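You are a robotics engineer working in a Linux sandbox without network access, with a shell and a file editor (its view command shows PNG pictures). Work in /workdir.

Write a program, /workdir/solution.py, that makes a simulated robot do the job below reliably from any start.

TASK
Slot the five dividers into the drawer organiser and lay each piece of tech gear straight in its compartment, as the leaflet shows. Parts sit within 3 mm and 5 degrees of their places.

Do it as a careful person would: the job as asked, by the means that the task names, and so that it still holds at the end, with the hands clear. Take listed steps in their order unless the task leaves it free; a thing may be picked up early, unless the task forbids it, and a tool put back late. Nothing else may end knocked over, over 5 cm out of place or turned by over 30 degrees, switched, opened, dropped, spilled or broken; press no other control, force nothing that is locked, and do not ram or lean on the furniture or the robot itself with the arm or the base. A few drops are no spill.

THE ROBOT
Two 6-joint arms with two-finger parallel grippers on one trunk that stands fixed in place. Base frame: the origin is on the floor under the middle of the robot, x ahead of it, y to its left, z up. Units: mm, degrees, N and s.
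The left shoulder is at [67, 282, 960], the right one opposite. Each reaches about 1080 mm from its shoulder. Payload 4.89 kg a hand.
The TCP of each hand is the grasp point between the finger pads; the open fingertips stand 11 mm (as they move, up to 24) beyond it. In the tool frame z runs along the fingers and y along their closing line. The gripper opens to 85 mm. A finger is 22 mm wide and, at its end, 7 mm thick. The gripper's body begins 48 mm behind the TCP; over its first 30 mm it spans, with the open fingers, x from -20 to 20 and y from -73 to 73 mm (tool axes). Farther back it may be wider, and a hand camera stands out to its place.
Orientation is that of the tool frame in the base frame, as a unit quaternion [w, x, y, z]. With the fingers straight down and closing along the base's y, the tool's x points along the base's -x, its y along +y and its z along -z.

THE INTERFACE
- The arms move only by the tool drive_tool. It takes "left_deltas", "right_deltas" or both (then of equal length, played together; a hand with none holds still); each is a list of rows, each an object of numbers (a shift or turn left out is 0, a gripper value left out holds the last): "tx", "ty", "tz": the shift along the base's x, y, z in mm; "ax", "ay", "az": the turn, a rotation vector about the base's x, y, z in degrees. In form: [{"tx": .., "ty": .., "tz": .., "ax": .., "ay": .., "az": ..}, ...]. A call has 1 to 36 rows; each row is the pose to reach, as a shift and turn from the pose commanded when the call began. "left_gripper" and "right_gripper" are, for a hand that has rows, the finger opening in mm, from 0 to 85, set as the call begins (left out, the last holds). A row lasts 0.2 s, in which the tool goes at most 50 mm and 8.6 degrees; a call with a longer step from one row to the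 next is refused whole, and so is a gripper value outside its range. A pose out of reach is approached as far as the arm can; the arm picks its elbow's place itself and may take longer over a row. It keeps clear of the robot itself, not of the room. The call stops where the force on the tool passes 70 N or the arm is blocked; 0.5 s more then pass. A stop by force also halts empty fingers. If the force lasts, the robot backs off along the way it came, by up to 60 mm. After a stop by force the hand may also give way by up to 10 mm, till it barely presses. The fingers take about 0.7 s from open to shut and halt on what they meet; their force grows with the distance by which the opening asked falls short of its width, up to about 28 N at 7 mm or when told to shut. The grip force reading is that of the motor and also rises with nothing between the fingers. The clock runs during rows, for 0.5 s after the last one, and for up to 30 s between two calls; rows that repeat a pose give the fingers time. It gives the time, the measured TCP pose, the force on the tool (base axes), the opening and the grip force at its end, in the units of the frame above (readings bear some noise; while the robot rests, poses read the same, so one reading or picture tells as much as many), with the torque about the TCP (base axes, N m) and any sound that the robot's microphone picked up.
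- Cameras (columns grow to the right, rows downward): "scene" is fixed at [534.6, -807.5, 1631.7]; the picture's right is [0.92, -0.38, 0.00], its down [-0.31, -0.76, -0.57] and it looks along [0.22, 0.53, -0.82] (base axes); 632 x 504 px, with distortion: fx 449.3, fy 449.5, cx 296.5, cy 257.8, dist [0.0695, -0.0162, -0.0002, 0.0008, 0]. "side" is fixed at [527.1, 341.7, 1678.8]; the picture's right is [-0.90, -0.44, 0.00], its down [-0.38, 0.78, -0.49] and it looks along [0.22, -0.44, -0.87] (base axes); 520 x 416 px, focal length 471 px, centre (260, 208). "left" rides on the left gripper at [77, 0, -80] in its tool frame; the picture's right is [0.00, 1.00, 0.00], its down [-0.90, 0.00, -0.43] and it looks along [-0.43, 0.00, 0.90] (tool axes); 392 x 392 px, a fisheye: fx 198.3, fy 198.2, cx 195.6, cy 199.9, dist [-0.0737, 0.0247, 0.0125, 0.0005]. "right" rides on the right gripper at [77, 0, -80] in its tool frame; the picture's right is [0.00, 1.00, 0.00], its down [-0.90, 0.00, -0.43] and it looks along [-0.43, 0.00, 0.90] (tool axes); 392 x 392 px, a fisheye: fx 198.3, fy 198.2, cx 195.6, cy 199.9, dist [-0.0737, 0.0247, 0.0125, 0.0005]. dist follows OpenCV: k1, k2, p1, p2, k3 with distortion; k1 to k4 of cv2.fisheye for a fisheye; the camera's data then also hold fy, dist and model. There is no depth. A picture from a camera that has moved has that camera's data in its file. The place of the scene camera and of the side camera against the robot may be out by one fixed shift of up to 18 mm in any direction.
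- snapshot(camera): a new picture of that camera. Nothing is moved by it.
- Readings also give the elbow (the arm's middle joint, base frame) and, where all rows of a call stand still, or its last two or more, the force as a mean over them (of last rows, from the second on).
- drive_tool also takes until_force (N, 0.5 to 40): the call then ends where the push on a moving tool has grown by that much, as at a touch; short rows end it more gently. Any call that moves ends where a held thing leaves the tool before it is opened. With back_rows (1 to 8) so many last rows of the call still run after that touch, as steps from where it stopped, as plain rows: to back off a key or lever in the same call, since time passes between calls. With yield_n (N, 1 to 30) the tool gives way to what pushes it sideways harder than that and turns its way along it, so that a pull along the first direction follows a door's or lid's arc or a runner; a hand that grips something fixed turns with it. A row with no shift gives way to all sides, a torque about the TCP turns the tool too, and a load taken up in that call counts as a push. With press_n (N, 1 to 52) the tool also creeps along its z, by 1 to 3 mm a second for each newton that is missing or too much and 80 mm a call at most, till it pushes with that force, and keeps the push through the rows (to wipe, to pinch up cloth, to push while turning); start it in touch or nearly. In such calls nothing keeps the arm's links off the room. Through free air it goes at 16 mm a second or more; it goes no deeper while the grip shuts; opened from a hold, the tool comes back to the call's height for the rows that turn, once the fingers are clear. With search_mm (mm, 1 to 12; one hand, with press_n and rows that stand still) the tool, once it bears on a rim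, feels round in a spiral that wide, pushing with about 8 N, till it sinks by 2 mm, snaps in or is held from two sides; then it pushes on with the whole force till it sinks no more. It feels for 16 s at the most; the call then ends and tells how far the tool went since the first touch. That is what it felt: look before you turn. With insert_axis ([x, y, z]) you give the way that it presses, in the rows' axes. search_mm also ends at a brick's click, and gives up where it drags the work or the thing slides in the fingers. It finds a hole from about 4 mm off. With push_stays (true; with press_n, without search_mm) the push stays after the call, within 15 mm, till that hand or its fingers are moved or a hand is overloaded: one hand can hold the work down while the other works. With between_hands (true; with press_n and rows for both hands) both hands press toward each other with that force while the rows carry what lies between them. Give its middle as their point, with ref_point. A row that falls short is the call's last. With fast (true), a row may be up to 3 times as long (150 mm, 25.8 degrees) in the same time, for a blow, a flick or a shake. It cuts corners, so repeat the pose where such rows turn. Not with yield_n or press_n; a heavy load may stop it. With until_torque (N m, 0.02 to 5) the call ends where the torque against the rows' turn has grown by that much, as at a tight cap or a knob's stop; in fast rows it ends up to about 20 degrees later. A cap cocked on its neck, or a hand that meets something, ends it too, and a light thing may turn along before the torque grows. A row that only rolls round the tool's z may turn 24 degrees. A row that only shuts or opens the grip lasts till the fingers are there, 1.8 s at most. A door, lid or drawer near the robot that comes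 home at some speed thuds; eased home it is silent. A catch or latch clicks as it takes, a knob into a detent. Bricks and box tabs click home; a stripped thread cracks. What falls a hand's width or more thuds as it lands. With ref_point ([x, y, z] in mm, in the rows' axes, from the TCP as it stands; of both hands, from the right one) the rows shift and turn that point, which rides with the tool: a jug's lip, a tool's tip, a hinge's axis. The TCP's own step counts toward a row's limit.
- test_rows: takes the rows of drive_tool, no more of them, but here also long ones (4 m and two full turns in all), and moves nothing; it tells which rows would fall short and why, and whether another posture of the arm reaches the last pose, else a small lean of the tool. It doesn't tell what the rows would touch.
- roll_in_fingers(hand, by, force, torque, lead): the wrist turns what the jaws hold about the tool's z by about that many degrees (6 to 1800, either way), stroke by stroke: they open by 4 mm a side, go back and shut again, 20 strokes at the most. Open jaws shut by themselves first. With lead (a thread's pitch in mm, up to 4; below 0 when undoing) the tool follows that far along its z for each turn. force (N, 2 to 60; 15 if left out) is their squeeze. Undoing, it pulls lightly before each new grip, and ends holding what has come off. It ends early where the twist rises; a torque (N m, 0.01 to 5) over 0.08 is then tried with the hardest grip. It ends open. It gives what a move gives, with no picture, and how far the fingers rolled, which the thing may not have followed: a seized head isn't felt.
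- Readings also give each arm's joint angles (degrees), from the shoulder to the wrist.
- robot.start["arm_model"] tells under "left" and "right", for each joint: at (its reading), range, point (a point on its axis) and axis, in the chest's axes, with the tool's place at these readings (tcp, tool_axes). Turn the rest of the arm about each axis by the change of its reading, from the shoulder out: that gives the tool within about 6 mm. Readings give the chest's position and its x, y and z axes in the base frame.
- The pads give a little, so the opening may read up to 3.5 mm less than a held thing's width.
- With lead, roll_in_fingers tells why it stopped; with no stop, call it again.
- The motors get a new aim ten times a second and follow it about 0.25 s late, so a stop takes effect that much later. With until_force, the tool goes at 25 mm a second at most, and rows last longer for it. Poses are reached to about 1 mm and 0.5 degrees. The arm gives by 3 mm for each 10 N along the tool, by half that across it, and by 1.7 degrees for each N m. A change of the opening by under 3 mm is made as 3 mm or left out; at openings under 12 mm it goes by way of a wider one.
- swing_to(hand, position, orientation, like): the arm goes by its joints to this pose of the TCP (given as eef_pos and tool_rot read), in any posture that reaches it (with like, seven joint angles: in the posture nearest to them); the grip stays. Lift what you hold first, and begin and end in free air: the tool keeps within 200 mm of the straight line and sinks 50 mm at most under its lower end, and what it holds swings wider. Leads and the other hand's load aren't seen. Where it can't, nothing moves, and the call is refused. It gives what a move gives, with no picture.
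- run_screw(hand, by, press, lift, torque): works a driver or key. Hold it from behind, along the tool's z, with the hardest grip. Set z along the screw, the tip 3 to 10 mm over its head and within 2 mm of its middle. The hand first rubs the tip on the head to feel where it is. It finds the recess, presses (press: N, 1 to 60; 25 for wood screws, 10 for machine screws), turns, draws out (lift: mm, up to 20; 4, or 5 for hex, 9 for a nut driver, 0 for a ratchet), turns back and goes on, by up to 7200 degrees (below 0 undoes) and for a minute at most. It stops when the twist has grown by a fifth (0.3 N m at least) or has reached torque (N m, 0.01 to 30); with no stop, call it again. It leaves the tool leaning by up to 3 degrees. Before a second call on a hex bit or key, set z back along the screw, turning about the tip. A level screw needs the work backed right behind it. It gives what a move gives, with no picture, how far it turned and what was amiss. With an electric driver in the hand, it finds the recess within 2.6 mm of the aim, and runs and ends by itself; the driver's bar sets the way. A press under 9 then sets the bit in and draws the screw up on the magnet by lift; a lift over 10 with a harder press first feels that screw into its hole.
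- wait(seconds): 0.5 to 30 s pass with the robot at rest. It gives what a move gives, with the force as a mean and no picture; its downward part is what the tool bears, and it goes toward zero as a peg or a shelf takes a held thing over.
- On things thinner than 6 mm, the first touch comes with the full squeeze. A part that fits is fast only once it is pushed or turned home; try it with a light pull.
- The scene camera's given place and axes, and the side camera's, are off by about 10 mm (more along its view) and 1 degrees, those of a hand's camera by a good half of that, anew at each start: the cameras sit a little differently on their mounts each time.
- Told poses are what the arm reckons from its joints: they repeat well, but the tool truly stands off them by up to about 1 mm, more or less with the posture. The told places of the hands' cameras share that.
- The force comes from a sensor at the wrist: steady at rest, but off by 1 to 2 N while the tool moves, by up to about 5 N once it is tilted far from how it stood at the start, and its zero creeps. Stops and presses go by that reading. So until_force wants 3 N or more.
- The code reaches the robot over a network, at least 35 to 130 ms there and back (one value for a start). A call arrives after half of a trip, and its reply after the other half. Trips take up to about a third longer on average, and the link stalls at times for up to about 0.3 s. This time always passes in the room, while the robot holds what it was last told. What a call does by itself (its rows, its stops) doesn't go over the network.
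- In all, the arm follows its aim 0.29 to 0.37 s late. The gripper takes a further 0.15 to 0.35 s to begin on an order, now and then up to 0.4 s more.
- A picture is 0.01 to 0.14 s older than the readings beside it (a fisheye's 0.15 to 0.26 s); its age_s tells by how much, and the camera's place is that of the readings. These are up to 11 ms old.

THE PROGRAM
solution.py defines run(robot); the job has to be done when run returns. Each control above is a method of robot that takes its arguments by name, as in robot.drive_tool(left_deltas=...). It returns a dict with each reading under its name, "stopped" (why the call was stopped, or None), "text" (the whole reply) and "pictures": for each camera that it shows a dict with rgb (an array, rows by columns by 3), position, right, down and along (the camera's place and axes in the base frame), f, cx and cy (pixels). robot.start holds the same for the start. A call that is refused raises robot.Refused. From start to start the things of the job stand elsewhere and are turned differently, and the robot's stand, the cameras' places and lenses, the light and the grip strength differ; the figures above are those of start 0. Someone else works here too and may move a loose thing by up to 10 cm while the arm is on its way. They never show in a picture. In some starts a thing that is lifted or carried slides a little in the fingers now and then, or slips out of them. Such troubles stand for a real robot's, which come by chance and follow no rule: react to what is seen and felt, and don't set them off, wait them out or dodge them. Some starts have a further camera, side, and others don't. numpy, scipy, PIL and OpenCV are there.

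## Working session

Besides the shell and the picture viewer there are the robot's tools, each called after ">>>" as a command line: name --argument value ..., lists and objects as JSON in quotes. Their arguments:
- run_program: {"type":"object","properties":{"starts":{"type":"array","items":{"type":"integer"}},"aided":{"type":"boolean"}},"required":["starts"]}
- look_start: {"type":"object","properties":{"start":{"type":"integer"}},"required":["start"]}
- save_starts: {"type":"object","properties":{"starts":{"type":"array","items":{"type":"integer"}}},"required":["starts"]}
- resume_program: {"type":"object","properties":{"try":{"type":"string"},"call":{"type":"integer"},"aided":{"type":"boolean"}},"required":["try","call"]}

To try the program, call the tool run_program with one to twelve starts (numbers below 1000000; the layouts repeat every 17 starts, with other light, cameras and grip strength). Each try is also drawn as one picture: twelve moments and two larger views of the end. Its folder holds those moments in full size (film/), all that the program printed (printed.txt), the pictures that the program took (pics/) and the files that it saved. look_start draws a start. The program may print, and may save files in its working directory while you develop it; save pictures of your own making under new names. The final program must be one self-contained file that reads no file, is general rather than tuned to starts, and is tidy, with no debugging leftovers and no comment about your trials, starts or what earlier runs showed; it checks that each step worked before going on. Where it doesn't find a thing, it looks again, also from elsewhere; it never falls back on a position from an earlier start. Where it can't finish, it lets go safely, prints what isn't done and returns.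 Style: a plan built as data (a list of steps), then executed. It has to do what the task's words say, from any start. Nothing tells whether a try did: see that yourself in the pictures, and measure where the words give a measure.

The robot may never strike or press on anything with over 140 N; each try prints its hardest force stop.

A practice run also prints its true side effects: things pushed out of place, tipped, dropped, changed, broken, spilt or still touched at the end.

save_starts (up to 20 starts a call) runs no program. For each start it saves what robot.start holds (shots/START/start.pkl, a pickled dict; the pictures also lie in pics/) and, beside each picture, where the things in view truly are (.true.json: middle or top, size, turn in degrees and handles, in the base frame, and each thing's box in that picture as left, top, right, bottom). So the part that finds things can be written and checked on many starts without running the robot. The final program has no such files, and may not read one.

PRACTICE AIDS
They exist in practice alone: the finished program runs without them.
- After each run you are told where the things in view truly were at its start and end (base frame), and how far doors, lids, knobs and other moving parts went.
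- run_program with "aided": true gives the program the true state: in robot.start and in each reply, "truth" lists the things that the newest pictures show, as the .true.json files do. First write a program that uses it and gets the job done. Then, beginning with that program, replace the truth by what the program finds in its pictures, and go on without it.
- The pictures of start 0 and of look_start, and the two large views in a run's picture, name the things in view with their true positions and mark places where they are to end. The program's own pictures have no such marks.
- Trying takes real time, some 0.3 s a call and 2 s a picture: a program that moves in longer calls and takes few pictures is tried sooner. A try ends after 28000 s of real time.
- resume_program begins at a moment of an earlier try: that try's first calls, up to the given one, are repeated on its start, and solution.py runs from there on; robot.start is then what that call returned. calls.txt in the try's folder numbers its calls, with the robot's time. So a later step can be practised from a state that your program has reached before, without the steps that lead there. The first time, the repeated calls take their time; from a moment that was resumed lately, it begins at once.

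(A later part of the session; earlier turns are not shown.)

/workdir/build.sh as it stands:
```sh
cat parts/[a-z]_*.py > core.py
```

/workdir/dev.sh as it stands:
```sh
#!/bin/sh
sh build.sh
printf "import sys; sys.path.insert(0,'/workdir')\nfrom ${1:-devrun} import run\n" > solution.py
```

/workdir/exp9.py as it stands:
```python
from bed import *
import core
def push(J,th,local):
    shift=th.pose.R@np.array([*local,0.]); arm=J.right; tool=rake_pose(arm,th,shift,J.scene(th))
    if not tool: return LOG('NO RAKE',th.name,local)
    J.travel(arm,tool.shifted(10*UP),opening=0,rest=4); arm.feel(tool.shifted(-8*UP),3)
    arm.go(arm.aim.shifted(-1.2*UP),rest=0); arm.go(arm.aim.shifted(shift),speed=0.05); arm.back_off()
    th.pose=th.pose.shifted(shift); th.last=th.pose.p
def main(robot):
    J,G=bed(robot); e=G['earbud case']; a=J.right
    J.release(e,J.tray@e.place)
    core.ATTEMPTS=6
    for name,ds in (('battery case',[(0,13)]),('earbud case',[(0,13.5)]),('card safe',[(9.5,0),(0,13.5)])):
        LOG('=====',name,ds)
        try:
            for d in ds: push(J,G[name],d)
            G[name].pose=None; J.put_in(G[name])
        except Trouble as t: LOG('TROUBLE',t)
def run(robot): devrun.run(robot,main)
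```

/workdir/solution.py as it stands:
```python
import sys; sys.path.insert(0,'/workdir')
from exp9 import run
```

```bash
cd /workdir && cat parts/g_job.py
```

```text
# ---------------------------------------------------------------- what is where

CRUISE = 56         # the hand and its load travel at least this high over the table

# A view is (x, y, height, yaw) of the camera, in some frame on the table.
TRAY_VIEWS = [(0, 0, 320, -75), (-60, 0, 330, 0), (0, 0, 320, 75)]
CALIBRATION_VIEWS = [(20, 0, 250, -150), TRAY_VIEWS[0], (0, -110, 230, 0), (-20, 110, 230, 0), *TRAY_VIEWS[1:], (20, 0, 250, 150),
                     (-30, 130, 165, 80), (30, 130, 165, -100), (30, -130, 165, -100), (-30, -130, 165, 80)]
RACK_VIEWS = [(0, -40, 226, 150), (-50, 60, 226, 0), (-30, -120, 196, 0)]
SURVEY_VIEWS = [(0, 330, 290, 90), (160, 330, 290, 90), (60, 330, 290, 0)]
SECOND_SURVEY_VIEWS = [(-40, 280, 240, 0), (-20, 430, 240, 0), (130, 420, 240, 60), (190, 290, 240, 120)]
CHECK_VIEWS = [(0, 45, 175, -85), (0, -45, 175, 85)]
HUNT_VIEWS = [(-20, 90, 225, -90), (0, 0, 260, 0), (-90, 0, 225, 0), (-20, -90, 225, 90), (50, 0, 225, 120)]


class Table:
    """What is known of the things on the table, and the steps that find it out."""

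    def __init__(self, robot):
        self.right, self.left = self.arms = Arm(robot, "right"), Arm(robot, "left")
        self.dividers, self.gear = dividers(), gear()
        self.tray = self.rack = self.leaflet = self.busy = None
        self.sightings = []

    def known(self, but=None):
        return [thing for thing in self.dividers + self.gear if thing.pose and thing is not but]

    def in_tray(self, pose):
        return TRAY.solids[0].depth(self.tray.inverse()(pose.p) * [1, 1, 0]) < 0.1

    def scene(self, but):
        """All that is in the way of a hand that moves one thing. Nothing is known of the table beyond the gear."""
        fixed = ((TRAY_WALLS, self.tray), (RACK_PARTS, self.rack), ([LEAFLET_STAND], self.leaflet))
        edge = min([thing.pose.p[1] for thing in self.known()] + [self.tray.p[1] - 400])
        return Scene([(solid, frame) for solids, frame in fixed for solid in solids]
                     + [(thing.bulk, thing.pose) for thing in self.known(but)],
                     [(solid, self.tray) for solid in GROUNDS] + [(RACK_PARTS[1], self.rack)],
                     [(box((0, 2000), (-300, -60), (0, 130), 1000), flat(0, edge, 0, TABLE))])

    # ---- getting about

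    def use(self, arm):
        """Parks the other arm, so that this one has the table to itself."""
        if self.busy is not arm:
            self.park(self.left if arm is self.right else self.right)
            self.busy = arm

    def park(self, arm):
        self.travel(arm, Frame([500, arm.side * 500, TABLE + 250], tool_axes(0)), 120)

    def travel(self, arm, goal, height=CRUISE, **options):
        """Rises, crosses the table, round the leaflet if need be, and comes down to the goal."""
        def raised(pose):
            return arm.within(pose.shifted(max(0, top - pose(outline)[:, 2].min()) * UP))

        top = max([TABLE + height] + [thing.pose(thing.skin)[:, 2].max() + 10 for thing in self.known()])
        outline, speed = arm.outline(), 1 if arm.load is None else 0.7
        route = [raised(arm.aim), raised(goal)]
        leaflet = [(LEAFLET_STAND, self.leaflet)] if self.leaflet else []
        if any(clearance(pose(outline), leaflet) < 12 for pose in arm.line(*route)[:-1]):
            lane = self.leaflet.p[0] - 200
            route[1:1] = [pose.shifted([min(0, lane - pose.p[0]), 0, 0]) for pose in route]
        crossing = [raised(pose) for start, end in zip(route, route[1:]) for pose in arm.line(start, end, 0.99 * speed)]
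        arm.go(route[0], route[0], *crossing, route[-1], goal, **options)

    def views(self, arm, origin, places):
        """The pictures from a list of views, or from as near to them as the arm gets."""
        self.use(arm)
        views = []
        for x, y, height, yaw in places:
            spot, yaw = origin([x, y, 0]), origin.yaw + yaw
            heading = arm.posture(arm.viewpoint(spot, height, yaw))[0]
            pose = arm.viewpoint(spot, height, heading + np.clip(wrap(yaw - heading), -160, 160))
            self.travel(arm, pose, opening=85 if arm.load is None else None)
            views.append(arm.look(self.tray))
        return views

    # ---- finding the organiser and the rack

    def find_tray(self, arm):
        """Roughly where the organiser stands."""
        origin = Frame(self.tray.p if self.tray else (730, -160, TABLE))
        for x, y in ((-50, 0), (-50, -100), (-50, 100), (-110, 0)):
            view, = self.views(arm, origin, [(x, y, 320, 0)])
            guess = search(TRAY, [view], origin @ flat(x + 50, y), (104, 168), 8, range(-24, 25, 3), range(-27, 28, 9))
            camera = view.camera.inverse()
            if align(TRAY, [view], lambda x: [camera @ guess @ nudge(x)], (9, 9, 9, 2, 2, 2), (6, 4, 3, 2))[1] > 0.65:
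                return guess.at_height(origin.p[2])
        raise Trouble("the organiser wasn't found")

    def feel_floor(self, arm, tray):
        """The organiser's frame, at the height at which the shut fingers feel its floor."""
        over = Frame(tray([-50, 110 * arm.side, 90]), tool_axes(0))
        arm.go(arm.within(over.shifted(70 * UP)), over, over.shifted(-35 * UP), opening=0)
        for _ in range(3):
            felt = arm.feel(over.shifted(-78 * UP), 4)
            level = arm.pose.p[2] - tip_length(0) - FLOOR
            if felt and abs(level - TABLE) < 4:
                arm.go(over, rest=0)
                return tray.at_height(level)
        raise Trouble("the organiser's floor wasn't felt")

    def take_bearings(self, arm):
        """Calibrates the hand's camera on the organiser's rim, and makes both arms agree on where that stands."""
        for _ in range(3):
            TAG("calibrate")
            guess = self.feel_floor(arm, self.find_tray(arm))
            heading = arm.posture(Frame(guess.p, DOWN))[0]
            views = self.views(arm, guess, [(x, y + 30 * arm.side, z, heading + yaw) for x, y, z, yaw in CALIBRATION_VIEWS])
            mount, tray, share = calibrate(TRAY, views, guess)
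            LOG(arm.name, mount.p.round(2), rotvec(mount.R).round(2), tray.p.round(2), round(tray.yaw, 2), share)
            if share > 0.8:
                arm.mount, self.tray = mount, self.tray or tray
                if offset(tray, self.tray)[0] < 5:
                    return arm.correct(self.tray @ tray.inverse())
                self.follow_tray(self.right)
        raise Trouble(f"the {arm.name} camera couldn't be calibrated")

    def follow_tray(self, arm):
        """Finds the organiser anew."""
        TAG("tray")
        guess = self.find_tray(arm)
        views = self.views(arm, guess, TRAY_VIEWS)
        tray, share = settle(TRAY, views, search(TRAY, views, guess, 30, 3, range(-4, 5)), (4, 3, 2, 1.5, 1.5))
        LOG("  TRAY", (self.tray.inverse() @ tray).p.round(1), round((self.tray.inverse() @ tray).yaw, 2), round(share, 2))
        if share < 0.6:
            raise Setback("the organiser wasn't seen clearly")
        self.shift_tray(tray)

    def shift_tray(self, tray):
        """Takes the organiser, with all that is in it, to stand here."""
        for thing in self.known():
            if self.in_tray(thing.pose):
                thing.pose = tray @ self.tray.inverse() @ thing.pose
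        self.tray = tray

    def tray_in(self, views):
        """Where the views show the organiser, or None if that isn't where it was."""
        tray, share = settle(TRAY, views, self.tray, (4, 3, 2, 1.5))
        LOG("  tray", (self.tray.inverse() @ tray).p.round(1), round((self.tray.inverse() @ tray).yaw, 2), round(share, 2))
        shift, angle = offset(tray, self.tray)
        return tray if share > 0.6 and shift + 2 * angle < (2 if views[1:] else 2.5) else None

    def find_rack(self):
        """Finds the rack with the dividers that still stand in it, and gives the views."""
        TAG("rack")
        racked = [divider for divider in self.dividers if divider.slot]
        shape, views, guess = rack_shape(racked), [], self.rack or self.tray @ flat(160, 0, -90, FLOOR)
        for aside, enough in ((0, 0.78), (-80, 0.72), (80, 0.62)):
            views += self.views(self.right, guess @ flat(aside, -abs(aside) / 2, 90), RACK_VIEWS)
            rack = search(shape, views, guess, (130, abs(aside) + 52), 4, range(-12, 13, 2))
            rack, share = settle(shape, views, rack, (4, 3, 2, 1.5))
            LOG("rack", (guess.inverse() @ rack).p.round(1), round((guess.inverse() @ rack).yaw, 2), round(share, 2))
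            if share > enough:
                self.rack = rack
                for divider in racked:
                    divider.pose = rack @ divider.slot
                return views
        for divider in racked if self.rack else ():
            divider.slot, divider.last, divider.pose = None, self.rack(divider.slot.p), None
        raise Setback("the rack wasn't found")

    def find_leaflet(self):
        """Finds the rack, and the leaflet that stands behind it."""
        views = self.find_rack()
        screens = [(divider.bulk, divider.pose) for divider in self.dividers]
        guess = search(LEAFLET, views, flat(990, self.tray.p[1], 0, self.tray.p[2]), (40, 150), 5, (-3, 0, 3), screens=screens)
        self.leaflet, share = settle(LEAFLET, views, guess, (6, 4, 3, 2), screens)
        LOG("leaflet", self.leaflet.p.round(1), round(self.leaflet.yaw, 2), share)

    # ---- finding the loose things

    def survey(self, arm, places):
        """Looks on the arm's side of the organiser for the gear, unless all is found."""
        if not all(thing.pose for thing in self.gear):
            TAG("survey")
            views = self.views(arm, self.tray, [(x, y * arm.side, z, yaw * arm.side) for x, y, z, yaw in places])
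            self.sightings += candidates(self.gear, views, self.tray([110, arm.side * 370, 0]), (270, 210))
            poses = assign(self.sightings)
            for thing in self.gear:
                thing.pose, thing.last = poses.get(thing), self.tray.p
            LOG("survey", [thing.name for thing in self.gear if not thing.pose], [ERR(thing, thing.pose, 3) for thing in poses])

    def sight(self, thing, grasp):
        """Looks straight down on a piece of gear that stands on the table."""
        TAG("top " + thing.name)
        arm, before = grasp.arm, thing.pose
        yaw, heading = split((before @ grasp.take).R)[0], arm.posture(before @ grasp.take)[0]
        if np.linalg.norm((arm.viewpoint(before.p, 170, yaw) @ CAMERA_IN_TOOL).p[:2] - before.p[:2]) > 15:
            yaw = heading + np.copysign(140, wrap(yaw - heading))
        view, = self.views(arm, Frame(before.p), [(0, 0, 170, yaw)])
        pose, belief = pinpoint(thing, [view], before, 12, range(-9, 10, 3))
        LOG("  sight", (before.inverse() @ pose).p.round(1), round((before.inverse() @ pose).yaw, 1), round(belief, 2), round(colour_fill(thing, [view], pose), 2), "truth", ERR(thing, pose))
        NOTE(pose=(pose.p, pose.R))
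        if belief < 0.45:
            raise Setback("it isn't where it was")
        thing.pose = pose
        if thing.face is None:
            thing.face = np.multiply(*top_pattern(thing, view, pose))

    def miss(self, thing):
        """How far the thing lies from its place, as a share of what the task allows."""
        if not thing.pose or not thing.upright or abs(thing.pose.p[2] - self.tray.p[2] - FLOOR) > 1:
            return np.inf
        shift, angle = offset(thing.pose, self.tray @ thing.place, thing.period)
        return max(shift / 3, angle / 5)

    def inspect(self, thing, arm):
        """Measures a thing in the organiser against the rim in the same pictures, from more sides if it seems off."""
        for places in (CHECK_VIEWS, CHECK_VIEWS + HUNT_VIEWS):
            TAG("check " + thing.name)
            views = self.views(arm, thing.pose, places)
            tray = self.tray_in(views)
            if tray:
                self.shift_tray(halfway(self.tray, tray))
            else:
                self.follow_tray(arm)
            seen = tray @ self.tray.inverse() if tray else Frame()
            pose, belief = settle(thing.crest, views, seen @ thing.pose) if thing.crest else \
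                pinpoint(thing, views, seen @ thing.pose, 6, (-4, 0, 4), self.scene(thing).obstacles)
            pose = seen.inverse() @ pose
            NOTE(pose=(thing.pose.p, thing.pose.R))
            LOG("  check", len(views), (self.tray @ thing.place).inverse()(pose.p)[:2].round(1), round(wrap(pose.yaw - (self.tray @ thing.place).yaw, thing.period), 1), round(belief, 2), "truth", MISS(thing))
            if belief > 0.45:
                thing.pose = pose
                if tray and self.miss(thing) < 0.5:
                    return
        if belief <= 0.45:
            raise Setback("it doesn't lie as it was put")

    def likeliest(self, thing, views, spot):
        """The thing's likeliest pose, in any attitude, near the spot, and its merit. Known things count for less."""
        scene = self.scene(thing)
        for view in views:
            view.discount([(Shape(TRAY_WALLS), self.tray), (Shape(RACK_PARTS), self.rack)]
                          + [(other.shape, other.pose) for other in self.known(thing)])
            view.blank(LEAFLET.solids[0], self.leaflet)
        guesses = divider_guesses(thing, views, spot, scene) if thing.crest else \
            rummage(thing.shape, thing.size, thing.tint, views, spot, scene)
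        return best_pose(thing, views, guesses, scene)

    def hunt(self, thing):
        """Finds a thing in whatever attitude it lies, looking first where it was last."""
        spots = [self.tray([x, y, 0]) for x in (-30, 170) for y in range(-450, 451, 180)]
        found = []
        for spot in [np.r_[thing.last[:2], self.tray.p[2]], *sorted(spots, key=lambda spot: np.linalg.norm(spot - thing.last))]:
            arm = min(self.arms, key=lambda arm: np.linalg.norm(arm.base - spot))
            TAG("lost " + thing.name)
            views = self.views(arm, Frame([min(spot[0], self.leaflet.p[0] - 90), *spot[1:]]), HUNT_VIEWS)
            NOTE(at=(spot, np.eye(3)), world=[(t.name, t.pose.p, t.pose.R) for t in self.known()], rack=(self.rack.p, self.rack.R), leaflet=(self.leaflet.p, self.leaflet.R))
            if np.linalg.norm(spot - self.tray.p) < 260 and not self.tray_in(views):
                self.follow_tray(arm)
            found.append(self.likeliest(thing, views, spot))
            LOG("  hunt", spot.round(), "->", self.tray.inverse()(found[-1][0](thing.middle)).round(1), found[-1][0].R[2].round(2), round(found[-1][0].yaw), "merit", round(found[-1][1], 2), "truth", ERR(thing, found[-1][0]))
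            pose, merit = max(found, key=lambda fit: fit[1])
            if merit > 0.92 - 0.018 * len(found):
                thing.pose = pose
                return
        raise Trouble("it wasn't found")
```

```bash
cd /workdir && cat parts/h_job.py; cat devrun.py; cat L.sh
```

```text
# ---------------------------------------------------------------- the job

ATTEMPTS = 12


class Job(Table):
    """The steps that move things."""
    held = None     # the grasp by which the busy arm holds its load

    # ---- choosing the next move

    def free_spots(self, scene):
        """The roomiest spot on the table on each side of the organiser."""
        def merit(spot):
            return min(np.linalg.norm(edges - spot.p[:2], axis=1).min(), 110) - np.linalg.norm(spot.p - self.tray.p) / 20

        edges = np.vstack([frame(solid.points)[:, :2] for solid, frame in scene.obstacles])
        return [max((flat(x, self.tray.p[1] + side * y, 0, self.tray.p[2]) for x in range(680, 861, 15) for y in range(240, 391, 15)), key=merit)
                for side in (-1, 1)]

    def rests(self, thing, scene, turns):
        """The poses on the free spots, turned in these ways, in which the thing lies firmly and has room."""
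        poses = [spot @ Frame(np.abs(axes[2]) @ thing.size / 2 * UP - axes @ thing.middle, axes)
                 for spot in self.free_spots(scene) for axes in turns if np.abs(axes[2]) @ thing.size < 45]
        return [pose for pose in poses if clearance(pose(thing.skin), scene.obstacles) > 8]

    def anywhere(self, thing, scene):
        """(cost, pose) for every way to lay the thing down on the table; a divider lies flat there."""
        turns = [axes for axes in CUBE_TURNS if not thing.crest or axes[2, 1]]
        return sorted(((2 - 2 * pose.R[2, 2], pose) for pose in self.rests(thing, scene, turns)), key=lambda goal: goal[0])

    def choose(self, thing):
        """The best move towards the thing's place: straight there, or by way of the table or the other hand. May be None."""
        def cheapest(moves):
            return min(filter(None, moves), key=lambda move: move.cost, default=None)

        def carry(thing, grasps, goals):
            return cheapest(best_carry(arm, thing, grasps, goals, scene) for arm in self.arms)

        scene, upright = self.scene(thing), upright_grasps(thing)
        home = [(0, self.tray @ thing.place @ flat(0, 0, yaw)) for yaw in range(0, 360, thing.period)]
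        move, goals = carry(thing, upright, home), home
        if not thing.crest and self.miss(thing) < 8:
            return move
        if not thing.crest and (not move or move.cost > 4):
            rests = self.rests(thing, scene, [turn(z=yaw) for yaw in range(0, 360, 90)])
            onwards = [(carry(replace(thing, pose=pose), upright, home), pose) for pose in rests]
            goals = sorted(((onward.cost + 2.5, pose) for onward, pose in onwards if onward), key=lambda goal: goal[0])
            move = cheapest([move, carry(thing, upright, goals)])
        if move and (thing.upright or move.cost < 12):
            return move
        lying, spot = lying_grasps(thing), self.tray([0, 290, 0])
        exchanges = [best_exchange(giver, taker, thing, lying, goals, scene, spot) for giver, taker in (self.arms, self.arms[::-1])]
        return cheapest(exchanges) or move or carry(thing, lying, self.anywhere(thing, scene))

    # ---- handling one thing

    def grip(self, thing, grasp, tool):
        """Goes in along the fingers and closes them on the thing."""
        arm = grasp.arm
        thing.slot = None
        met = arm.feel(tool, 5) and arm.feel(tool, 11) and np.linalg.norm(arm.pose.p - tool.p) > 2
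        if not met:
            arm.set_fingers(max(0, grasp.width - (4.5 if thing.soft else 10)))
        LOG("  closed", met, (arm.pose.p - tool.p).round(1), arm.opening, round(grasp.width, 1), arm.squeeze)
        if met or not max(2, grasp.width - 4) < arm.opening < grasp.width + 3.5:
            thing.tried += (tool,)
            arm.withdraw(grasp.opening)
            raise Setback("the fingers met something" if met else "the fingers didn't close on it")
        arm.load, self.held = grasp.hold.inverse()(thing.bulk.points), grasp

    def pick(self, thing, grasp, wary):
        """Lifts the thing; if wary, only after a last look has shown it still in its place."""
        arm, tool = grasp.arm, thing.pose @ grasp.take
        self.use(arm)
        self.travel(arm, arm.within(tool @ Frame([0, 0, 45 / tool.R[2, 2]])), opening=grasp.opening, rest=4)
        if wary:
            TAG("hover " + thing.name)
            pose, share = settle(thing.crest or thing.shape, [arm.look(self.tray)], thing.pose, (5, 4, 3, 2))
            LOG("  hover", (thing.pose.inverse() @ pose).p.round(1), round(offset(pose, thing.pose)[1], 1), round(share, 2))
            NOTE(pose=(thing.pose.p, thing.pose.R))
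            if share < 0.45 or offset(pose, thing.pose)[0] > 5:
                raise Moved("it seems to have been moved")
        self.grip(thing, grasp, tool)
        way = max(thing.pose.R[:, 2], -thing.pose.R[:, 2], key=UP.dot)
        thing.pose = thing.last = None
        arm.go(arm.within(tool.shifted(30 * (way if thing.crest and way[2] > 0.95 else UP))), speed=0.3, rest=0)

    def hand_over(self, thing, move):
        first, second = move.grasps
        giver, taker, tool = first.arm, second.arm, move.meeting @ second.hold
        self.travel(giver, move.meeting @ first.hold, 100)
        try:
            self.travel(taker, tool @ Frame([0, 0, -160]), 120, opening=second.opening)
            taker.go(tool @ Frame([0, 0, -45]))
            self.grip(thing, second, tool)
        except Setback:
            taker.withdraw(second.opening, 110)
            self.park(taker)
            raise
        giver.withdraw(first.width + 20, 140)
        self.use(taker)

    def bring_over(self, thing, place):
        """Carries the thing over a place in the organiser, following that if it has moved. Gives the goal and the view."""
        arm = self.busy
        for last in (False, True):
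            if leaving(self.held, arm, self.tray @ place, self.scene(thing)) == np.inf:
                raise Setback("the organiser has been moved out of reach")
            self.travel(arm, (self.tray @ place @ self.held.hold).shifted(42 * UP), rest=4)
            TAG("over " + thing.name)
            view = arm.look(self.tray)
            NOTE(hold=(self.held.hold.p, self.held.hold.R))
            LOG("  over", ERR(thing, arm.pose @ self.held.hold.inverse()), (arm.pose.p - (self.tray @ place @ self.held.hold).p).round(1), rotvec(arm.pose.R @ (self.tray @ place @ self.held.hold).R.T).round(2))
            if last or self.tray_in([view]):
                return self.tray @ place, view
            self.follow_tray(arm)

    def lower(self, goal, force):
        """Feels the way down with the thing in the hand, and gives the height over the goal at which it bears."""
        arm, tool = self.busy, goal @ self.held.hold
        for _ in range(2):
            arm.feel(tool.shifted(-5 * UP), force)
            LOG("  down", (arm.pose.p - tool.p).round(1), arm.opening)
            if arm.pose.p[2] < tool.p[2] + 2.5:
                break
        return arm.pose.p[2] - tool.p[2]

    def release(self, thing, goal):
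        """Lets go, with the fingers no wider than there is room for, or they would jam and lift the dividers."""
        arm, width, obstacles = self.busy, self.busy.opening, self.scene(thing).obstacles
        rooms = [hand_clearance(goal @ self.held.hold @ flat(0, y), width, obstacles) for y in (0, -1, 1)]
        arm.load = None
        if max(rooms) < 1.3:
            # The opening can't change by less than 3 mm, so a narrow one is reached from a wider one.
            arm.set_fingers(width + 6)
            arm.set_fingers(width + 0.9)
            LOG("  narrow", arm.opening, arm.squeeze)
        for _ in range(3):
            if arm.squeeze > 3 or arm.opening < width + 0.5:
                arm.set_fingers(arm.opening + np.clip(2 * rooms[0] - 1, 2.6, 4.5))
        LOG("  release", width, np.round(rooms, 1), arm.opening, arm.squeeze)
        arm.back_off()
        thing.pose, thing.last = goal if goal.R[2, 2] > 0.99 else None, goal.p

    def set_down(self, thing, goal):
        """Lowers the thing in the hand onto the goal till it bears, and lets go."""
        if self.in_tray(goal):
            goal, _ = self.bring_over(thing, self.tray.inverse() @ goal)
        else:
            self.travel(self.busy, (goal @ self.held.hold).shifted(42 * UP))
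        if self.lower(goal, 4) > 14 and self.in_tray(goal):
            raise Setback("it doesn't go all the way down")
        self.release(thing, goal)

    def slot_in(self, divider, goal):
        """Slots the divider in one end after the other, shaking it a little so that each finds its gap."""
        def trace(steps, **options):
            """Each step: shift along, shift aside, height of the first end, height of the second."""
            self.busy.go(*[goal @ Frame([end * along, aside, (first + second) / 2],
                                        turn(y=end * np.degrees((second - first) / divider.size[0]))) @ self.held.hold
                           for along, aside, first, second in steps], rest=0, **options)

        place = self.tray.inverse() @ goal
        for end, play in ((1, 1.5), (-1, 2.2), (1, 3)):
            goal, view = self.bring_over(divider, place)
            shifts = [np.clip(settle(shape, [view], pose, (5, 4, 3, 2, 1.5), spreads=(3, 3, 0.001))[0].p - pose.p, -3, 3)
                      for shape, pose in ((TRAY, self.tray), (divider.crest, view.tool @ self.held.hold.inverse()))]
            LOG("  shifts", (np.array(shifts) @ goal.R)[:, :2].round(1).tolist())
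            goal = goal.shifted(shifts[0] - shifts[1])
            shake = [(play * swing, 27.5 - k * 0.9) for k, swing in enumerate((1, -1, 0.8, -0.6, 0.3, 0))]
            trace([(-play - 0.5, 0, 36, 40), (-play - 0.5, 0, 27.5, 38), (play, 0, 27.5, 37)]
                  + [(play, aside, height, 36) for aside, height in shake] + [(play, 0, 23, 28)]
                  + [(play / 2, aside, 23, height) for aside, height in shake], speed=0.035)
            if self.lower(goal, 6) < 11:
                self.release(divider, self.tray @ place)
                return self.follow_tray(self.busy)
            # A caught end has turned the divider in the fingers. Dabbing each end on the rim levels it.
            trace([(0, 0, 50, 50)] + [(along, 0, height, height) for along in (5, -5) for height in (50, 28.5, 50)], speed=0.1)
        raise Setback("it doesn't go all the way down")

    def rake(self, thing, askew=False):
        """Draws a thing square against a side, or else to the middle of its room. Tells whether it found a way.

        With askew, the fingers hook over a side that is free and draw it off the one that it lies against.
        """
        def run(way):
            steps = np.arange(0.5, 60, 0.5)
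            return next((step for step in steps if clearance(skin + step * way, scene.obstacles) < min(gap, 0) - 0.3), 60)

        scene, skin, (lying, size) = self.scene(thing), thing.pose(thing.bulk.points), thing.lying(thing.pose)
        yaw, gap = (thing.pose @ lying).yaw, clearance(skin, scene.obstacles)
        skew = wrap(yaw - self.tray.yaw, 90) * self.in_tray(thing.pose)
        along, across, _ = turn(z=yaw - skew).T
        shifts = sorted((way * (run(way) - run(-way)) / 2 for way in (across, along)), key=np.linalg.norm, reverse=True)
        if abs(skew) > 3:
            swing = size[0] / 2 * np.sin(np.radians(abs(skew)))
            shifts[:0] = [way * (run(way) + swing) for way in sorted((across, -across), key=run)]
        strokes = [(shift, shift) for shift in shifts if np.linalg.norm(shift) > 1.2]
        if askew:
            strokes = [(way, shift + way * min(run(way), 0.7 * np.linalg.norm(shift))) for _, shift in strokes
                       for way in sorted(np.cross([UP, -UP], unit(shift)), key=run, reverse=True)]
        for (way, shift), arm in itertools.product(strokes, self.arms):
            tool = rake_pose(arm, thing, way, scene)
            if tool and thing.tries(tool) < 2:
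                LOG("  rake", arm.name, shift.round(1), tool.p.round(1))
                self.use(arm)
                self.travel(arm, tool.shifted(10 * UP), opening=0, rest=4)
                arm.feel(tool.shifted(-8 * UP), 3)
                arm.go(arm.aim.shifted(-1.2 * UP), rest=0)
                arm.go(arm.aim.shifted(shift), speed=0.05)
                arm.back_off()
                thing.pose, thing.last, thing.tried = None, thing.pose.p, (*thing.tried, tool)
                return True
        return False

    def advance(self, thing, wary):
        """Makes one move that brings the thing nearer to its place."""
        if thing.slot:
            self.find_rack()
        move = self.choose(thing)
        standing = move and thing.upright and not self.in_tray(thing.pose)
        if standing and not thing.crest:
            self.sight(thing, move.grasps[0])
            move = self.choose(thing)
        awkward = not move or move.cost > (4 if self.miss(thing) < 8 else 16)
        if awkward and self.rake(thing) or not move and self.rake(thing, askew=True):
            return
        if not move:
            raise Trouble("no way to take it was found")
        LOG(thing.name, [(g.arm.name, float(round(g.opening, 1)), np.round(np.hstack(split((pose @ g.take).R))).tolist(), g.take.p.round(1).tolist()) for g, pose in zip(move.grasps, (thing.pose, move.goal))], "cost", round(move.cost, 1), "to", self.tray.inverse()(move.goal.p).round(), move.goal.R[2].round(1))
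        self.pick(thing, move.grasps[0], wary and standing)
        if move.meeting:
            self.hand_over(thing, move)
        inside = self.in_tray(move.goal)
        (self.slot_in if inside and thing.crest else self.set_down)(thing, move.goal)
        if inside:
            self.inspect(thing, self.busy)

    def recover(self, thing):
        """After a setback: lays on the table what is still held, lifts the hand and forgets how the thing lies."""
        arm, scene = self.busy, self.scene(thing)
        if arm.load is not None:
            with suppress(Setback):
                costs = [(cost + leaving(self.held, arm, goal, scene), goal) for cost, goal in self.anywhere(thing, scene)]
                cost, goal = min(costs, key=lambda way: way[0], default=(np.inf, None))
                if cost < np.inf:
                    return self.set_down(thing, goal)
            self.let_go(arm)
        if thing.pose:
            thing.pose, thing.last = None, thing.pose(thing.middle)
        elif thing.last is None:
            thing.last = arm.pose.p
        arm.go(arm.within(arm.aim.at_height(max(arm.aim.p[2], TABLE + 140))))

    def let_go(self, arm):
        """Lowers what the hand holds till it bears on something, and lets go."""
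        with suppress(Setback):
            if arm.load is not None:
                any(arm.feel(arm.aim.at_height(TABLE), 4) for _ in range(3))
                arm.withdraw(arm.opening + 4)

    def put_in(self, thing, check=False):
        """Moves the thing till it is seen to lie in its place; with check, it is first looked at afresh."""
        wary, enough = True, 0.9 if check or thing.crest else 0.75
        for attempt in range(ATTEMPTS):
            try:
                if not thing.pose and not thing.slot:
                    self.hunt(thing)
                elif check and attempt == 0 and self.in_tray(thing.pose):
                    self.inspect(thing, self.right)
                miss = self.miss(thing)
                if miss < enough:
                    if thing.crest:
                        thing.pose = self.tray @ thing.place
                    return
                enough = min(enough + 0.1 * (miss < 2), 0.95)
                self.advance(thing, wary)
                wary = True
            except Setback as setback:
                print(f"{thing.name}: {setback}")
                LOG("  SETBACK", setback)
                wary = not isinstance(setback, Moved)
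                self.recover(thing)
        raise Trouble("too many attempts have failed")

    def stand_back(self):
        for arm in self.arms:
            self.let_go(arm)
            with suppress(Setback):
                self.park(arm)


def plan(job):
    """The steps, each as (what it does, whether the later ones need it, method, arguments)."""
    return [
        ("calibrate the right hand", True, job.take_bearings, job.right),
        ("find the dividers", True, job.find_leaflet),
        ("find the gear on the right", True, job.survey, job.right, SURVEY_VIEWS),
        ("calibrate the left hand", True, job.take_bearings, job.left),
        ("find the gear on the left", True, job.survey, job.left, SURVEY_VIEWS),
        *[("look again for missing gear", False, job.survey, arm, SECOND_SURVEY_VIEWS) for arm in job.arms[::-1]],
        *[(f"slot in {thing.name}", True, job.put_in, thing) for thing in job.dividers],
        *[(f"lay in the {thing.name}", False, job.put_in, thing) for thing in job.gear],
        *[(f"check the {thing.name}", False, job.put_in, thing, True) for thing in job.gear],
    ]


def run(robot):
    job = Job(robot)
    for what, needed, step, *arguments in plan(job):
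        try:
            step(*arguments)
        except (Trouble, robot.Refused) as trouble:
            print(f"Couldn't {what}: {trouble}")
            LOG("  GAVE UP", what, trouble)
            if needed:
                break
            job.stand_back()
    job.stand_back()
    undone = [thing.name for thing in job.dividers + job.gear if job.miss(thing) > 1]
    print("Not in place: " + ", ".join(undone) if undone else "All is in place.")
"""dev wrapper: logs, tags, view metadata, forced drops for testing the recovery"""
import core, pickle, numpy as np, traceback, time, json, os
np.set_printoptions(suppress=True, linewidth=200)
STATE=dict(tag='',t=0,truth=None,calls=0); SHOTS=[]
def LOG(*a,level=1): print(f"[{STATE['calls']}]",*a,file=open('log.txt' if level==1 else 'log2.txt','a'))
KEY={'green carton':'green','white carton':'white','mouse':'mouse','battery case':'orange','phone clamp':'clamp','card safe':'yellow','action camera':'camera','power bank':'purple','tripod':'tripod','microphone':'shotgun'}
def TRUE(thing,near):
    key=KEY.get(thing.name) or thing.name[:-2]
    c=[t for t in STATE['truth'] or [] if key in t['name'] and (thing.name in KEY or thing.crest)]
    return min(c,key=lambda t:np.linalg.norm(t['centre']-near)) if c else None
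def ERR(thing,pose,limit=None):
    c=pose([-3*(thing.name=='tripod'),0,thing.size[2]/2]); t=TRUE(thing,c)
    if not t: return None
    e=((t['centre']-c)@pose.R).round(1); y=core.wrap(t['yaw']-pose.yaw,thing.period if thing.name!='action camera' else 180)
    if limit: return f"{thing.name} {e} {y:.0f}" if np.abs(e).max()>limit or abs(y)>limit else 0
    return f"{e} {y:.0f}"+(f" tilt {t['tilt']} vs {np.degrees(np.arccos(np.clip(pose.R[2,2],-1,1))):.0f}" if t.get('tilt') else '')
def MISS(thing):
    o=[t for t in STATE['truth'] or [] if 'organiser' in t['name']]
    if not o: return None
    return ERR(thing,core.flat(*o[0]['centre'][:2],STATE['job'].tray.yaw,740)@thing.place)
def TAG(t): STATE['tag']=t
def NOTE(**k): SHOTS[-1].update(k)
core.LOG,core.TAG,core.NOTE,core.ERR,core.MISS=LOG,TAG,NOTE,ERR,MISS
class Spy:
    def __init__(s,r): s.r=r; s.start=r.start; s.Refused=r.Refused; STATE['truth']=r.start.get('truth')
    def __getattr__(s,n):
        f=getattr(s.r,n)
        def g(*a,**k):
            rep=f(*a,**k); STATE['calls']+=1; STATE['t']=rep.get('t',STATE['t'])
            if rep.get('truth'): STATE['truth']=rep['truth']
            if n=='snapshot': STATE['pic']=rep['pictures'][k['camera']]; STATE['ptruth']=rep.get('truth')
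            if rep.get('stopped') and "row's line" not in rep['stopped']: LOG('   STOP',rep['stopped'][:200])
            for l in rep.get('text','').split('\n'):
                if any(w in l.lower() for w in ('sound','heard','short')) and 'divider' not in l: LOG('   TEXT',l[:200])
            return rep
        return g
_look=core.Arm.look
def look(a,tray):
    v=_look(a,tray)
    SHOTS.append(dict(hand=a.name,tag=STATE['tag'],call=STATE['calls'],pic=STATE['pic'],p=a.pose.p,R=a.pose.R,w=a.opening,truth=STATE['ptruth'],mount=(a.mount.p,a.mount.R),bias=(a.bias.p,a.bias.R),tray=(tray.p,tray.R) if tray else None))
    return v
core.Arm.look=look
_init=core.Table.__init__
def init(job,robot): _init(job,robot); STATE['job']=job
core.Table.__init__=init
CFG=json.load(open('/workdir/chaos.json')) if os.path.exists('/workdir/chaos.json') else {}
RNG=np.random.default_rng()
def chaos(real):
  def f(job,thing,goal):
    """test only: lets go of the thing somewhere on the way"""
    n=STATE.setdefault('drops',{}); grasp=job.held; arm=grasp.arm
    if n.get(thing.name,0)<CFG.get('each',1) and RNG.random()<CFG.get('dividers' if thing.crest else 'gear',0):
        n[thing.name]=n.get(thing.name,0)+1
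        end=(goal@grasp.hold).shifted(52*core.UP); start=arm.aim.at_height(end.p[2]); rows=arm.line(start,end,.7)
        k=int(len(rows)*min(1.0,RNG.uniform(CFG.get('from',0.15),CFG.get('to',1.1)))); k=max(k,1)
        job.travel(arm,rows[k-1]); LOG('  CHAOS drop at',k,'of',len(rows))
        arm.load=None
        arm.drive(rows[k:k+2]+[rows[min(k+1,len(rows)-1)]]*5,min(85,grasp.width+22))
        raise core.Setback('it slipped out of the fingers')
    return real(job,thing,goal)
  return f
core.Job.set_down=chaos(core.Job.set_down); core.Job.slot_in=chaos(core.Job.slot_in)
def run(robot,main=None):
    t=time.process_time()
    try: (main or core.run)(Spy(robot))
    except Exception: print(traceback.format_exc()); LOG(traceback.format_exc())
    LOG('end, cpu',round(time.process_time()-t),'pictures',len(SHOTS),'t',STATE['t'])
    pickle.dump(SHOTS,open('shots.pkl','wb'))
#!/bin/sh
# usage: L.sh run from to
cut -c1-${W:-170} runs/$1/log.txt | awk -F'[][]' -v a=${2:-0} -v b=${3:-99999} '$2>=a && $2<=b' | sed 's/  */ /g; s/\[ /[/g; s/ \]/]/g; s/\.0,/,/g' | grep -v -E "${X:-^$}"
```

```bash
cd /workdir && ls chaos.json 2>/dev/null; sh dev.sh && cat solution.py
```

```text
import sys; sys.path.insert(0,'/workdir')
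from devrun import run
```

>>> run_program --starts '[1,10,12,16]' --aided true

```text
start 1: the program ran to its end; ended at 1824 s after 672 calls; force stops 0; side effects: none; picture: runs/038_start1/film.png
truly, at the start (base frame, mm): drawer organiser middle [725.0, -197.0, 757.0], turned -89.0 degrees; long divider middle [878.0, -286.0, 758.0], turned -91.0 degrees; long divider middle [902.0, -286.0, 758.0], turned -91.0 degrees; short divider middle [926.0, -287.0, 758.0], turned -91.0 degrees; short divider middle [950.0, -287.0, 758.0], turned -91.0 degrees; short divider middle [974.0, -287.0, 758.0], turned -91.0 degrees; pink travel mouse middle [724.0, -450.0, 755.0], turned -23.0 degrees; green clip microphone carton middle [631.0, 73.0, 757.0], turned -85.0 degrees; purple power bank middle [743.0, 62.0, 752.0], turned -179.0 degrees; mini shotgun microphone middle [829.0, -647.0, 757.0], turned 97.0 degrees; white watch strap carton middle [875.0, 53.0, 752.0], turned -32.0 degrees; folded red tripod middle [841.0, -478.0, 753.0], turned 95.0 degrees; blue phone clamp middle [992.0, 171.0, 756.0], turned -110.0 degrees; orange battery case middle [763.0, -635.0, 750.0], turned 76.0 degrees; grey action camera middle [1030.0, -535.0, 761.0], turned -107.0 degrees; yellow card safe middle [827.0, 152.0, 750.0], turned 148.0 degrees
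truly, at the end (base frame, mm): drawer organiser middle [726.0, -197.0, 757.0], turned -89.0 degrees; long divider middle [694.0, -197.0, 758.0], turned -89.0 degrees; long divider middle [757.0, -197.0, 758.0], turned -89.0 degrees; short divider middle [725.0, -132.0, 758.0], turned -179.0 degrees; short divider middle [726.0, -197.0, 758.0], turned -179.0 degrees; short divider middle [727.0, -262.0, 758.0], turned 1.0 degrees; pink travel mouse middle [649.0, -75.0, 759.0], turned -89.0 degrees; green clip microphone carton middle [798.0, -74.0, 761.0], turned -89.0 degrees; purple power bank middle [803.0, -317.0, 756.0], turned -89.0 degrees; mini shotgun microphone middle [653.0, -319.0, 761.0], turned -89.0 degrees; white watch strap carton middle [723.0, -75.0, 756.0], turned -89.0 degrees; folded red tripod middle [727.0, -314.0, 757.0], turned -89.0 degrees; blue phone clamp middle [649.0, -166.0, 760.0], turned -179.0 degrees; orange battery case middle [801.0, -163.0, 754.0], turned -179.0 degrees; grey action camera middle [652.0, -229.0, 765.0], turned 1.0 degrees; yellow card safe middle [800.0, -228.0, 754.0], turned -179.0 degrees
power bank: it seems to have been moved
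All is in place.

start 10: the program ran to its end; ended at 2056 s after 742 calls; force stops 0; side effects: none; picture: runs/038_start10/film.png
truly, at the start (base frame, mm): drawer organiser middle [730.0, -125.0, 757.0], turned -90.0 degrees; long divider middle [879.0, -122.0, 758.0], turned -92.0 degrees; long divider middle [903.0, -122.0, 758.0], turned -92.0 degrees; short divider middle [927.0, -123.0, 758.0], turned -92.0 degrees; short divider middle [951.0, -124.0, 758.0], turned -92.0 degrees; short divider middle [975.0, -124.0, 758.0], turned -92.0 degrees; pink travel mouse middle [671.0, -356.0, 755.0], turned -5.0 degrees; green clip microphone carton middle [662.0, 281.0, 757.0], turned 72.0 degrees; purple power bank middle [921.0, 249.0, 752.0], turned -58.0 degrees; mini shotgun microphone middle [1028.0, -455.0, 757.0], turned -32.0 degrees; white watch strap carton middle [801.0, 235.0, 752.0], turned 16.0 degrees; folded red tripod middle [811.0, -546.0, 753.0], turned -172.0 degrees; blue phone clamp middle [784.0, 169.0, 756.0], turned 12.0 degrees; orange battery case middle [906.0, -376.0, 750.0], turned 103.0 degrees; grey action camera middle [660.0, -556.0, 761.0], turned -149.0 degrees; yellow card safe middle [642.0, 143.0, 750.0], turned -122.0 degrees
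truly, at the end (base frame, mm): drawer organiser middle [731.0, -124.0, 757.0], turned -90.0 degrees; long divider middle [699.0, -124.0, 758.0], turned -90.0 degrees; long divider middle [762.0, -125.0, 758.0], turned -91.0 degrees; short divider middle [731.0, -60.0, 758.0], turned 180.0 degrees; short divider middle [731.0, -125.0, 758.0], turned 180.0 degrees; short divider middle [730.0, -189.0, 758.0], turned 180.0 degrees; pink travel mouse middle [657.0, -1.0, 759.0], turned -91.0 degrees; green clip microphone carton middle [807.0, -2.0, 761.0], turned -91.0 degrees; purple power bank middle [805.0, -245.0, 756.0], turned -90.0 degrees; mini shotgun microphone middle [655.0, -245.0, 761.0], turned -90.0 degrees; white watch strap carton middle [731.0, -1.0, 756.0], turned -91.0 degrees; folded red tripod middle [731.0, -244.0, 757.0], turned -91.0 degrees; blue phone clamp middle [656.0, -91.0, 760.0], turned 0.0 degrees; orange battery case middle [807.0, -92.0, 754.0], turned 180.0 degrees; grey action camera middle [656.0, -156.0, 765.0], turned 0.0 degrees; yellow card safe middle [805.0, -157.0, 754.0], turned 180.0 degrees
All is in place.

start 12: the program ran to its end; ended at 1841 s after 688 calls; force stops 0; side effects: none; picture: runs/038_start12/film.png
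truly, at the start (base frame, mm): drawer organiser middle [736.0, -210.0, 757.0], turned -90.0 degrees; long divider middle [887.0, -232.0, 758.0], turned -90.0 degrees; long divider middle [911.0, -232.0, 758.0], turned -90.0 degrees; short divider middle [935.0, -232.0, 758.0], turned -90.0 degrees; short divider middle [959.0, -232.0, 758.0], turned -90.0 degrees; short divider middle [983.0, -232.0, 758.0], turned -90.0 degrees; pink travel mouse middle [636.0, -464.0, 755.0], turned -26.0 degrees; green clip microphone carton middle [806.0, 44.0, 757.0], turned 102.0 degrees; purple power bank middle [774.0, 198.0, 752.0], turned -51.0 degrees; mini shotgun microphone middle [750.0, -533.0, 757.0], turned -124.0 degrees; white watch strap carton middle [638.0, 91.0, 752.0], turned -116.0 degrees; folded red tripod middle [859.0, -646.0, 753.0], turned 136.0 degrees; blue phone clamp middle [891.0, 161.0, 756.0], turned -163.0 degrees; orange battery case middle [627.0, -641.0, 750.0], turned 0.0 degrees; grey action camera middle [840.0, -442.0, 761.0], turned 117.0 degrees; yellow card safe middle [1019.0, 220.0, 750.0], turned -32.0 degrees
truly, at the end (base frame, mm): drawer organiser middle [737.0, -210.0, 757.0], turned -90.0 degrees; long divider middle [706.0, -210.0, 758.0], turned -90.0 degrees; long divider middle [770.0, -210.0, 758.0], turned -90.0 degrees; short divider middle [738.0, -145.0, 758.0], turned 180.0 degrees; short divider middle [738.0, -210.0, 758.0], turned 180.0 degrees; short divider middle [737.0, -275.0, 758.0], turned 0.0 degrees; pink travel mouse middle [663.0, -86.0, 759.0], turned -89.0 degrees; green clip microphone carton middle [813.0, -88.0, 761.0], turned 90.0 degrees; purple power bank middle [812.0, -331.0, 756.0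], turned -90.0 degrees; mini shotgun microphone middle [663.0, -332.0, 761.0], turned -90.0 degrees; white watch strap carton middle [739.0, -88.0, 756.0], turned -90.0 degrees; folded red tripod middle [738.0, -330.0, 757.0], turned -90.0 degrees; blue phone clamp middle [662.0, -177.0, 760.0], turned 180.0 degrees; orange battery case middle [813.0, -177.0, 754.0], turned 0.0 degrees; grey action camera middle [664.0, -241.0, 765.0], turned 0.0 degrees; yellow card safe middle [812.0, -242.0, 754.0], turned 0.0 degrees
card safe: the fingers didn't close on it
All is in place.

start 16: the program ran to its end; ended at 1899 s after 687 calls; force stops 0; side effects: none; picture: runs/038_start16/film.png
truly, at the start (base frame, mm): drawer organiser middle [720.0, -207.0, 757.0], turned -91.0 degrees; long divider middle [879.0, -207.0, 758.0], turned -85.0 degrees; long divider middle [903.0, -205.0, 758.0], turned -85.0 degrees; short divider middle [927.0, -203.0, 758.0], turned -85.0 degrees; short divider middle [951.0, -201.0, 758.0], turned -85.0 degrees; short divider middle [975.0, -199.0, 758.0], turned -85.0 degrees; pink travel mouse middle [729.0, -477.0, 755.0], turned -148.0 degrees; green clip microphone carton middle [669.0, 29.0, 757.0], turned -11.0 degrees; purple power bank middle [860.0, 109.0, 752.0], turned -65.0 degrees; mini shotgun microphone middle [878.0, -488.0, 757.0], turned 64.0 degrees; white watch strap carton middle [726.0, 183.0, 752.0], turned -89.0 degrees; folded red tripod middle [835.0, -692.0, 753.0], turned -2.0 degrees; blue phone clamp middle [634.0, 213.0, 756.0], turned -58.0 degrees; orange battery case middle [792.0, -614.0, 750.0], turned 109.0 degrees; grey action camera middle [675.0, -656.0, 761.0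], turned 155.0 degrees; yellow card safe middle [855.0, 218.0, 750.0], turned -4.0 degrees
truly, at the end (base frame, mm): drawer organiser middle [723.0, -207.0, 757.0], turned -92.0 degrees; long divider middle [690.0, -206.0, 758.0], turned -92.0 degrees; long divider middle [755.0, -208.0, 758.0], turned -92.0 degrees; short divider middle [725.0, -143.0, 758.0], turned 178.0 degrees; short divider middle [723.0, -208.0, 758.0], turned -2.0 degrees; short divider middle [721.0, -272.0, 758.0], turned -2.0 degrees; pink travel mouse middle [652.0, -83.0, 759.0], turned -92.0 degrees; green clip microphone carton middle [803.0, -87.0, 761.0], turned -92.0 degrees; purple power bank middle [795.0, -331.0, 756.0], turned -92.0 degrees; mini shotgun microphone middle [645.0, -327.0, 761.0], turned -91.0 degrees; white watch strap carton middle [727.0, -84.0, 756.0], turned -91.0 degrees; folded red tripod middle [719.0, -325.0, 757.0], turned -92.0 degrees; blue phone clamp middle [649.0, -173.0, 760.0], turned -2.0 degrees; orange battery case middle [799.0, -177.0, 754.0], turned 178.0 degrees; grey action camera middle [648.0, -236.0, 765.0], turned -2.0 degrees; yellow card safe middle [798.0, -241.0, 754.0], turned -1.0 degrees
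All is in place.
```

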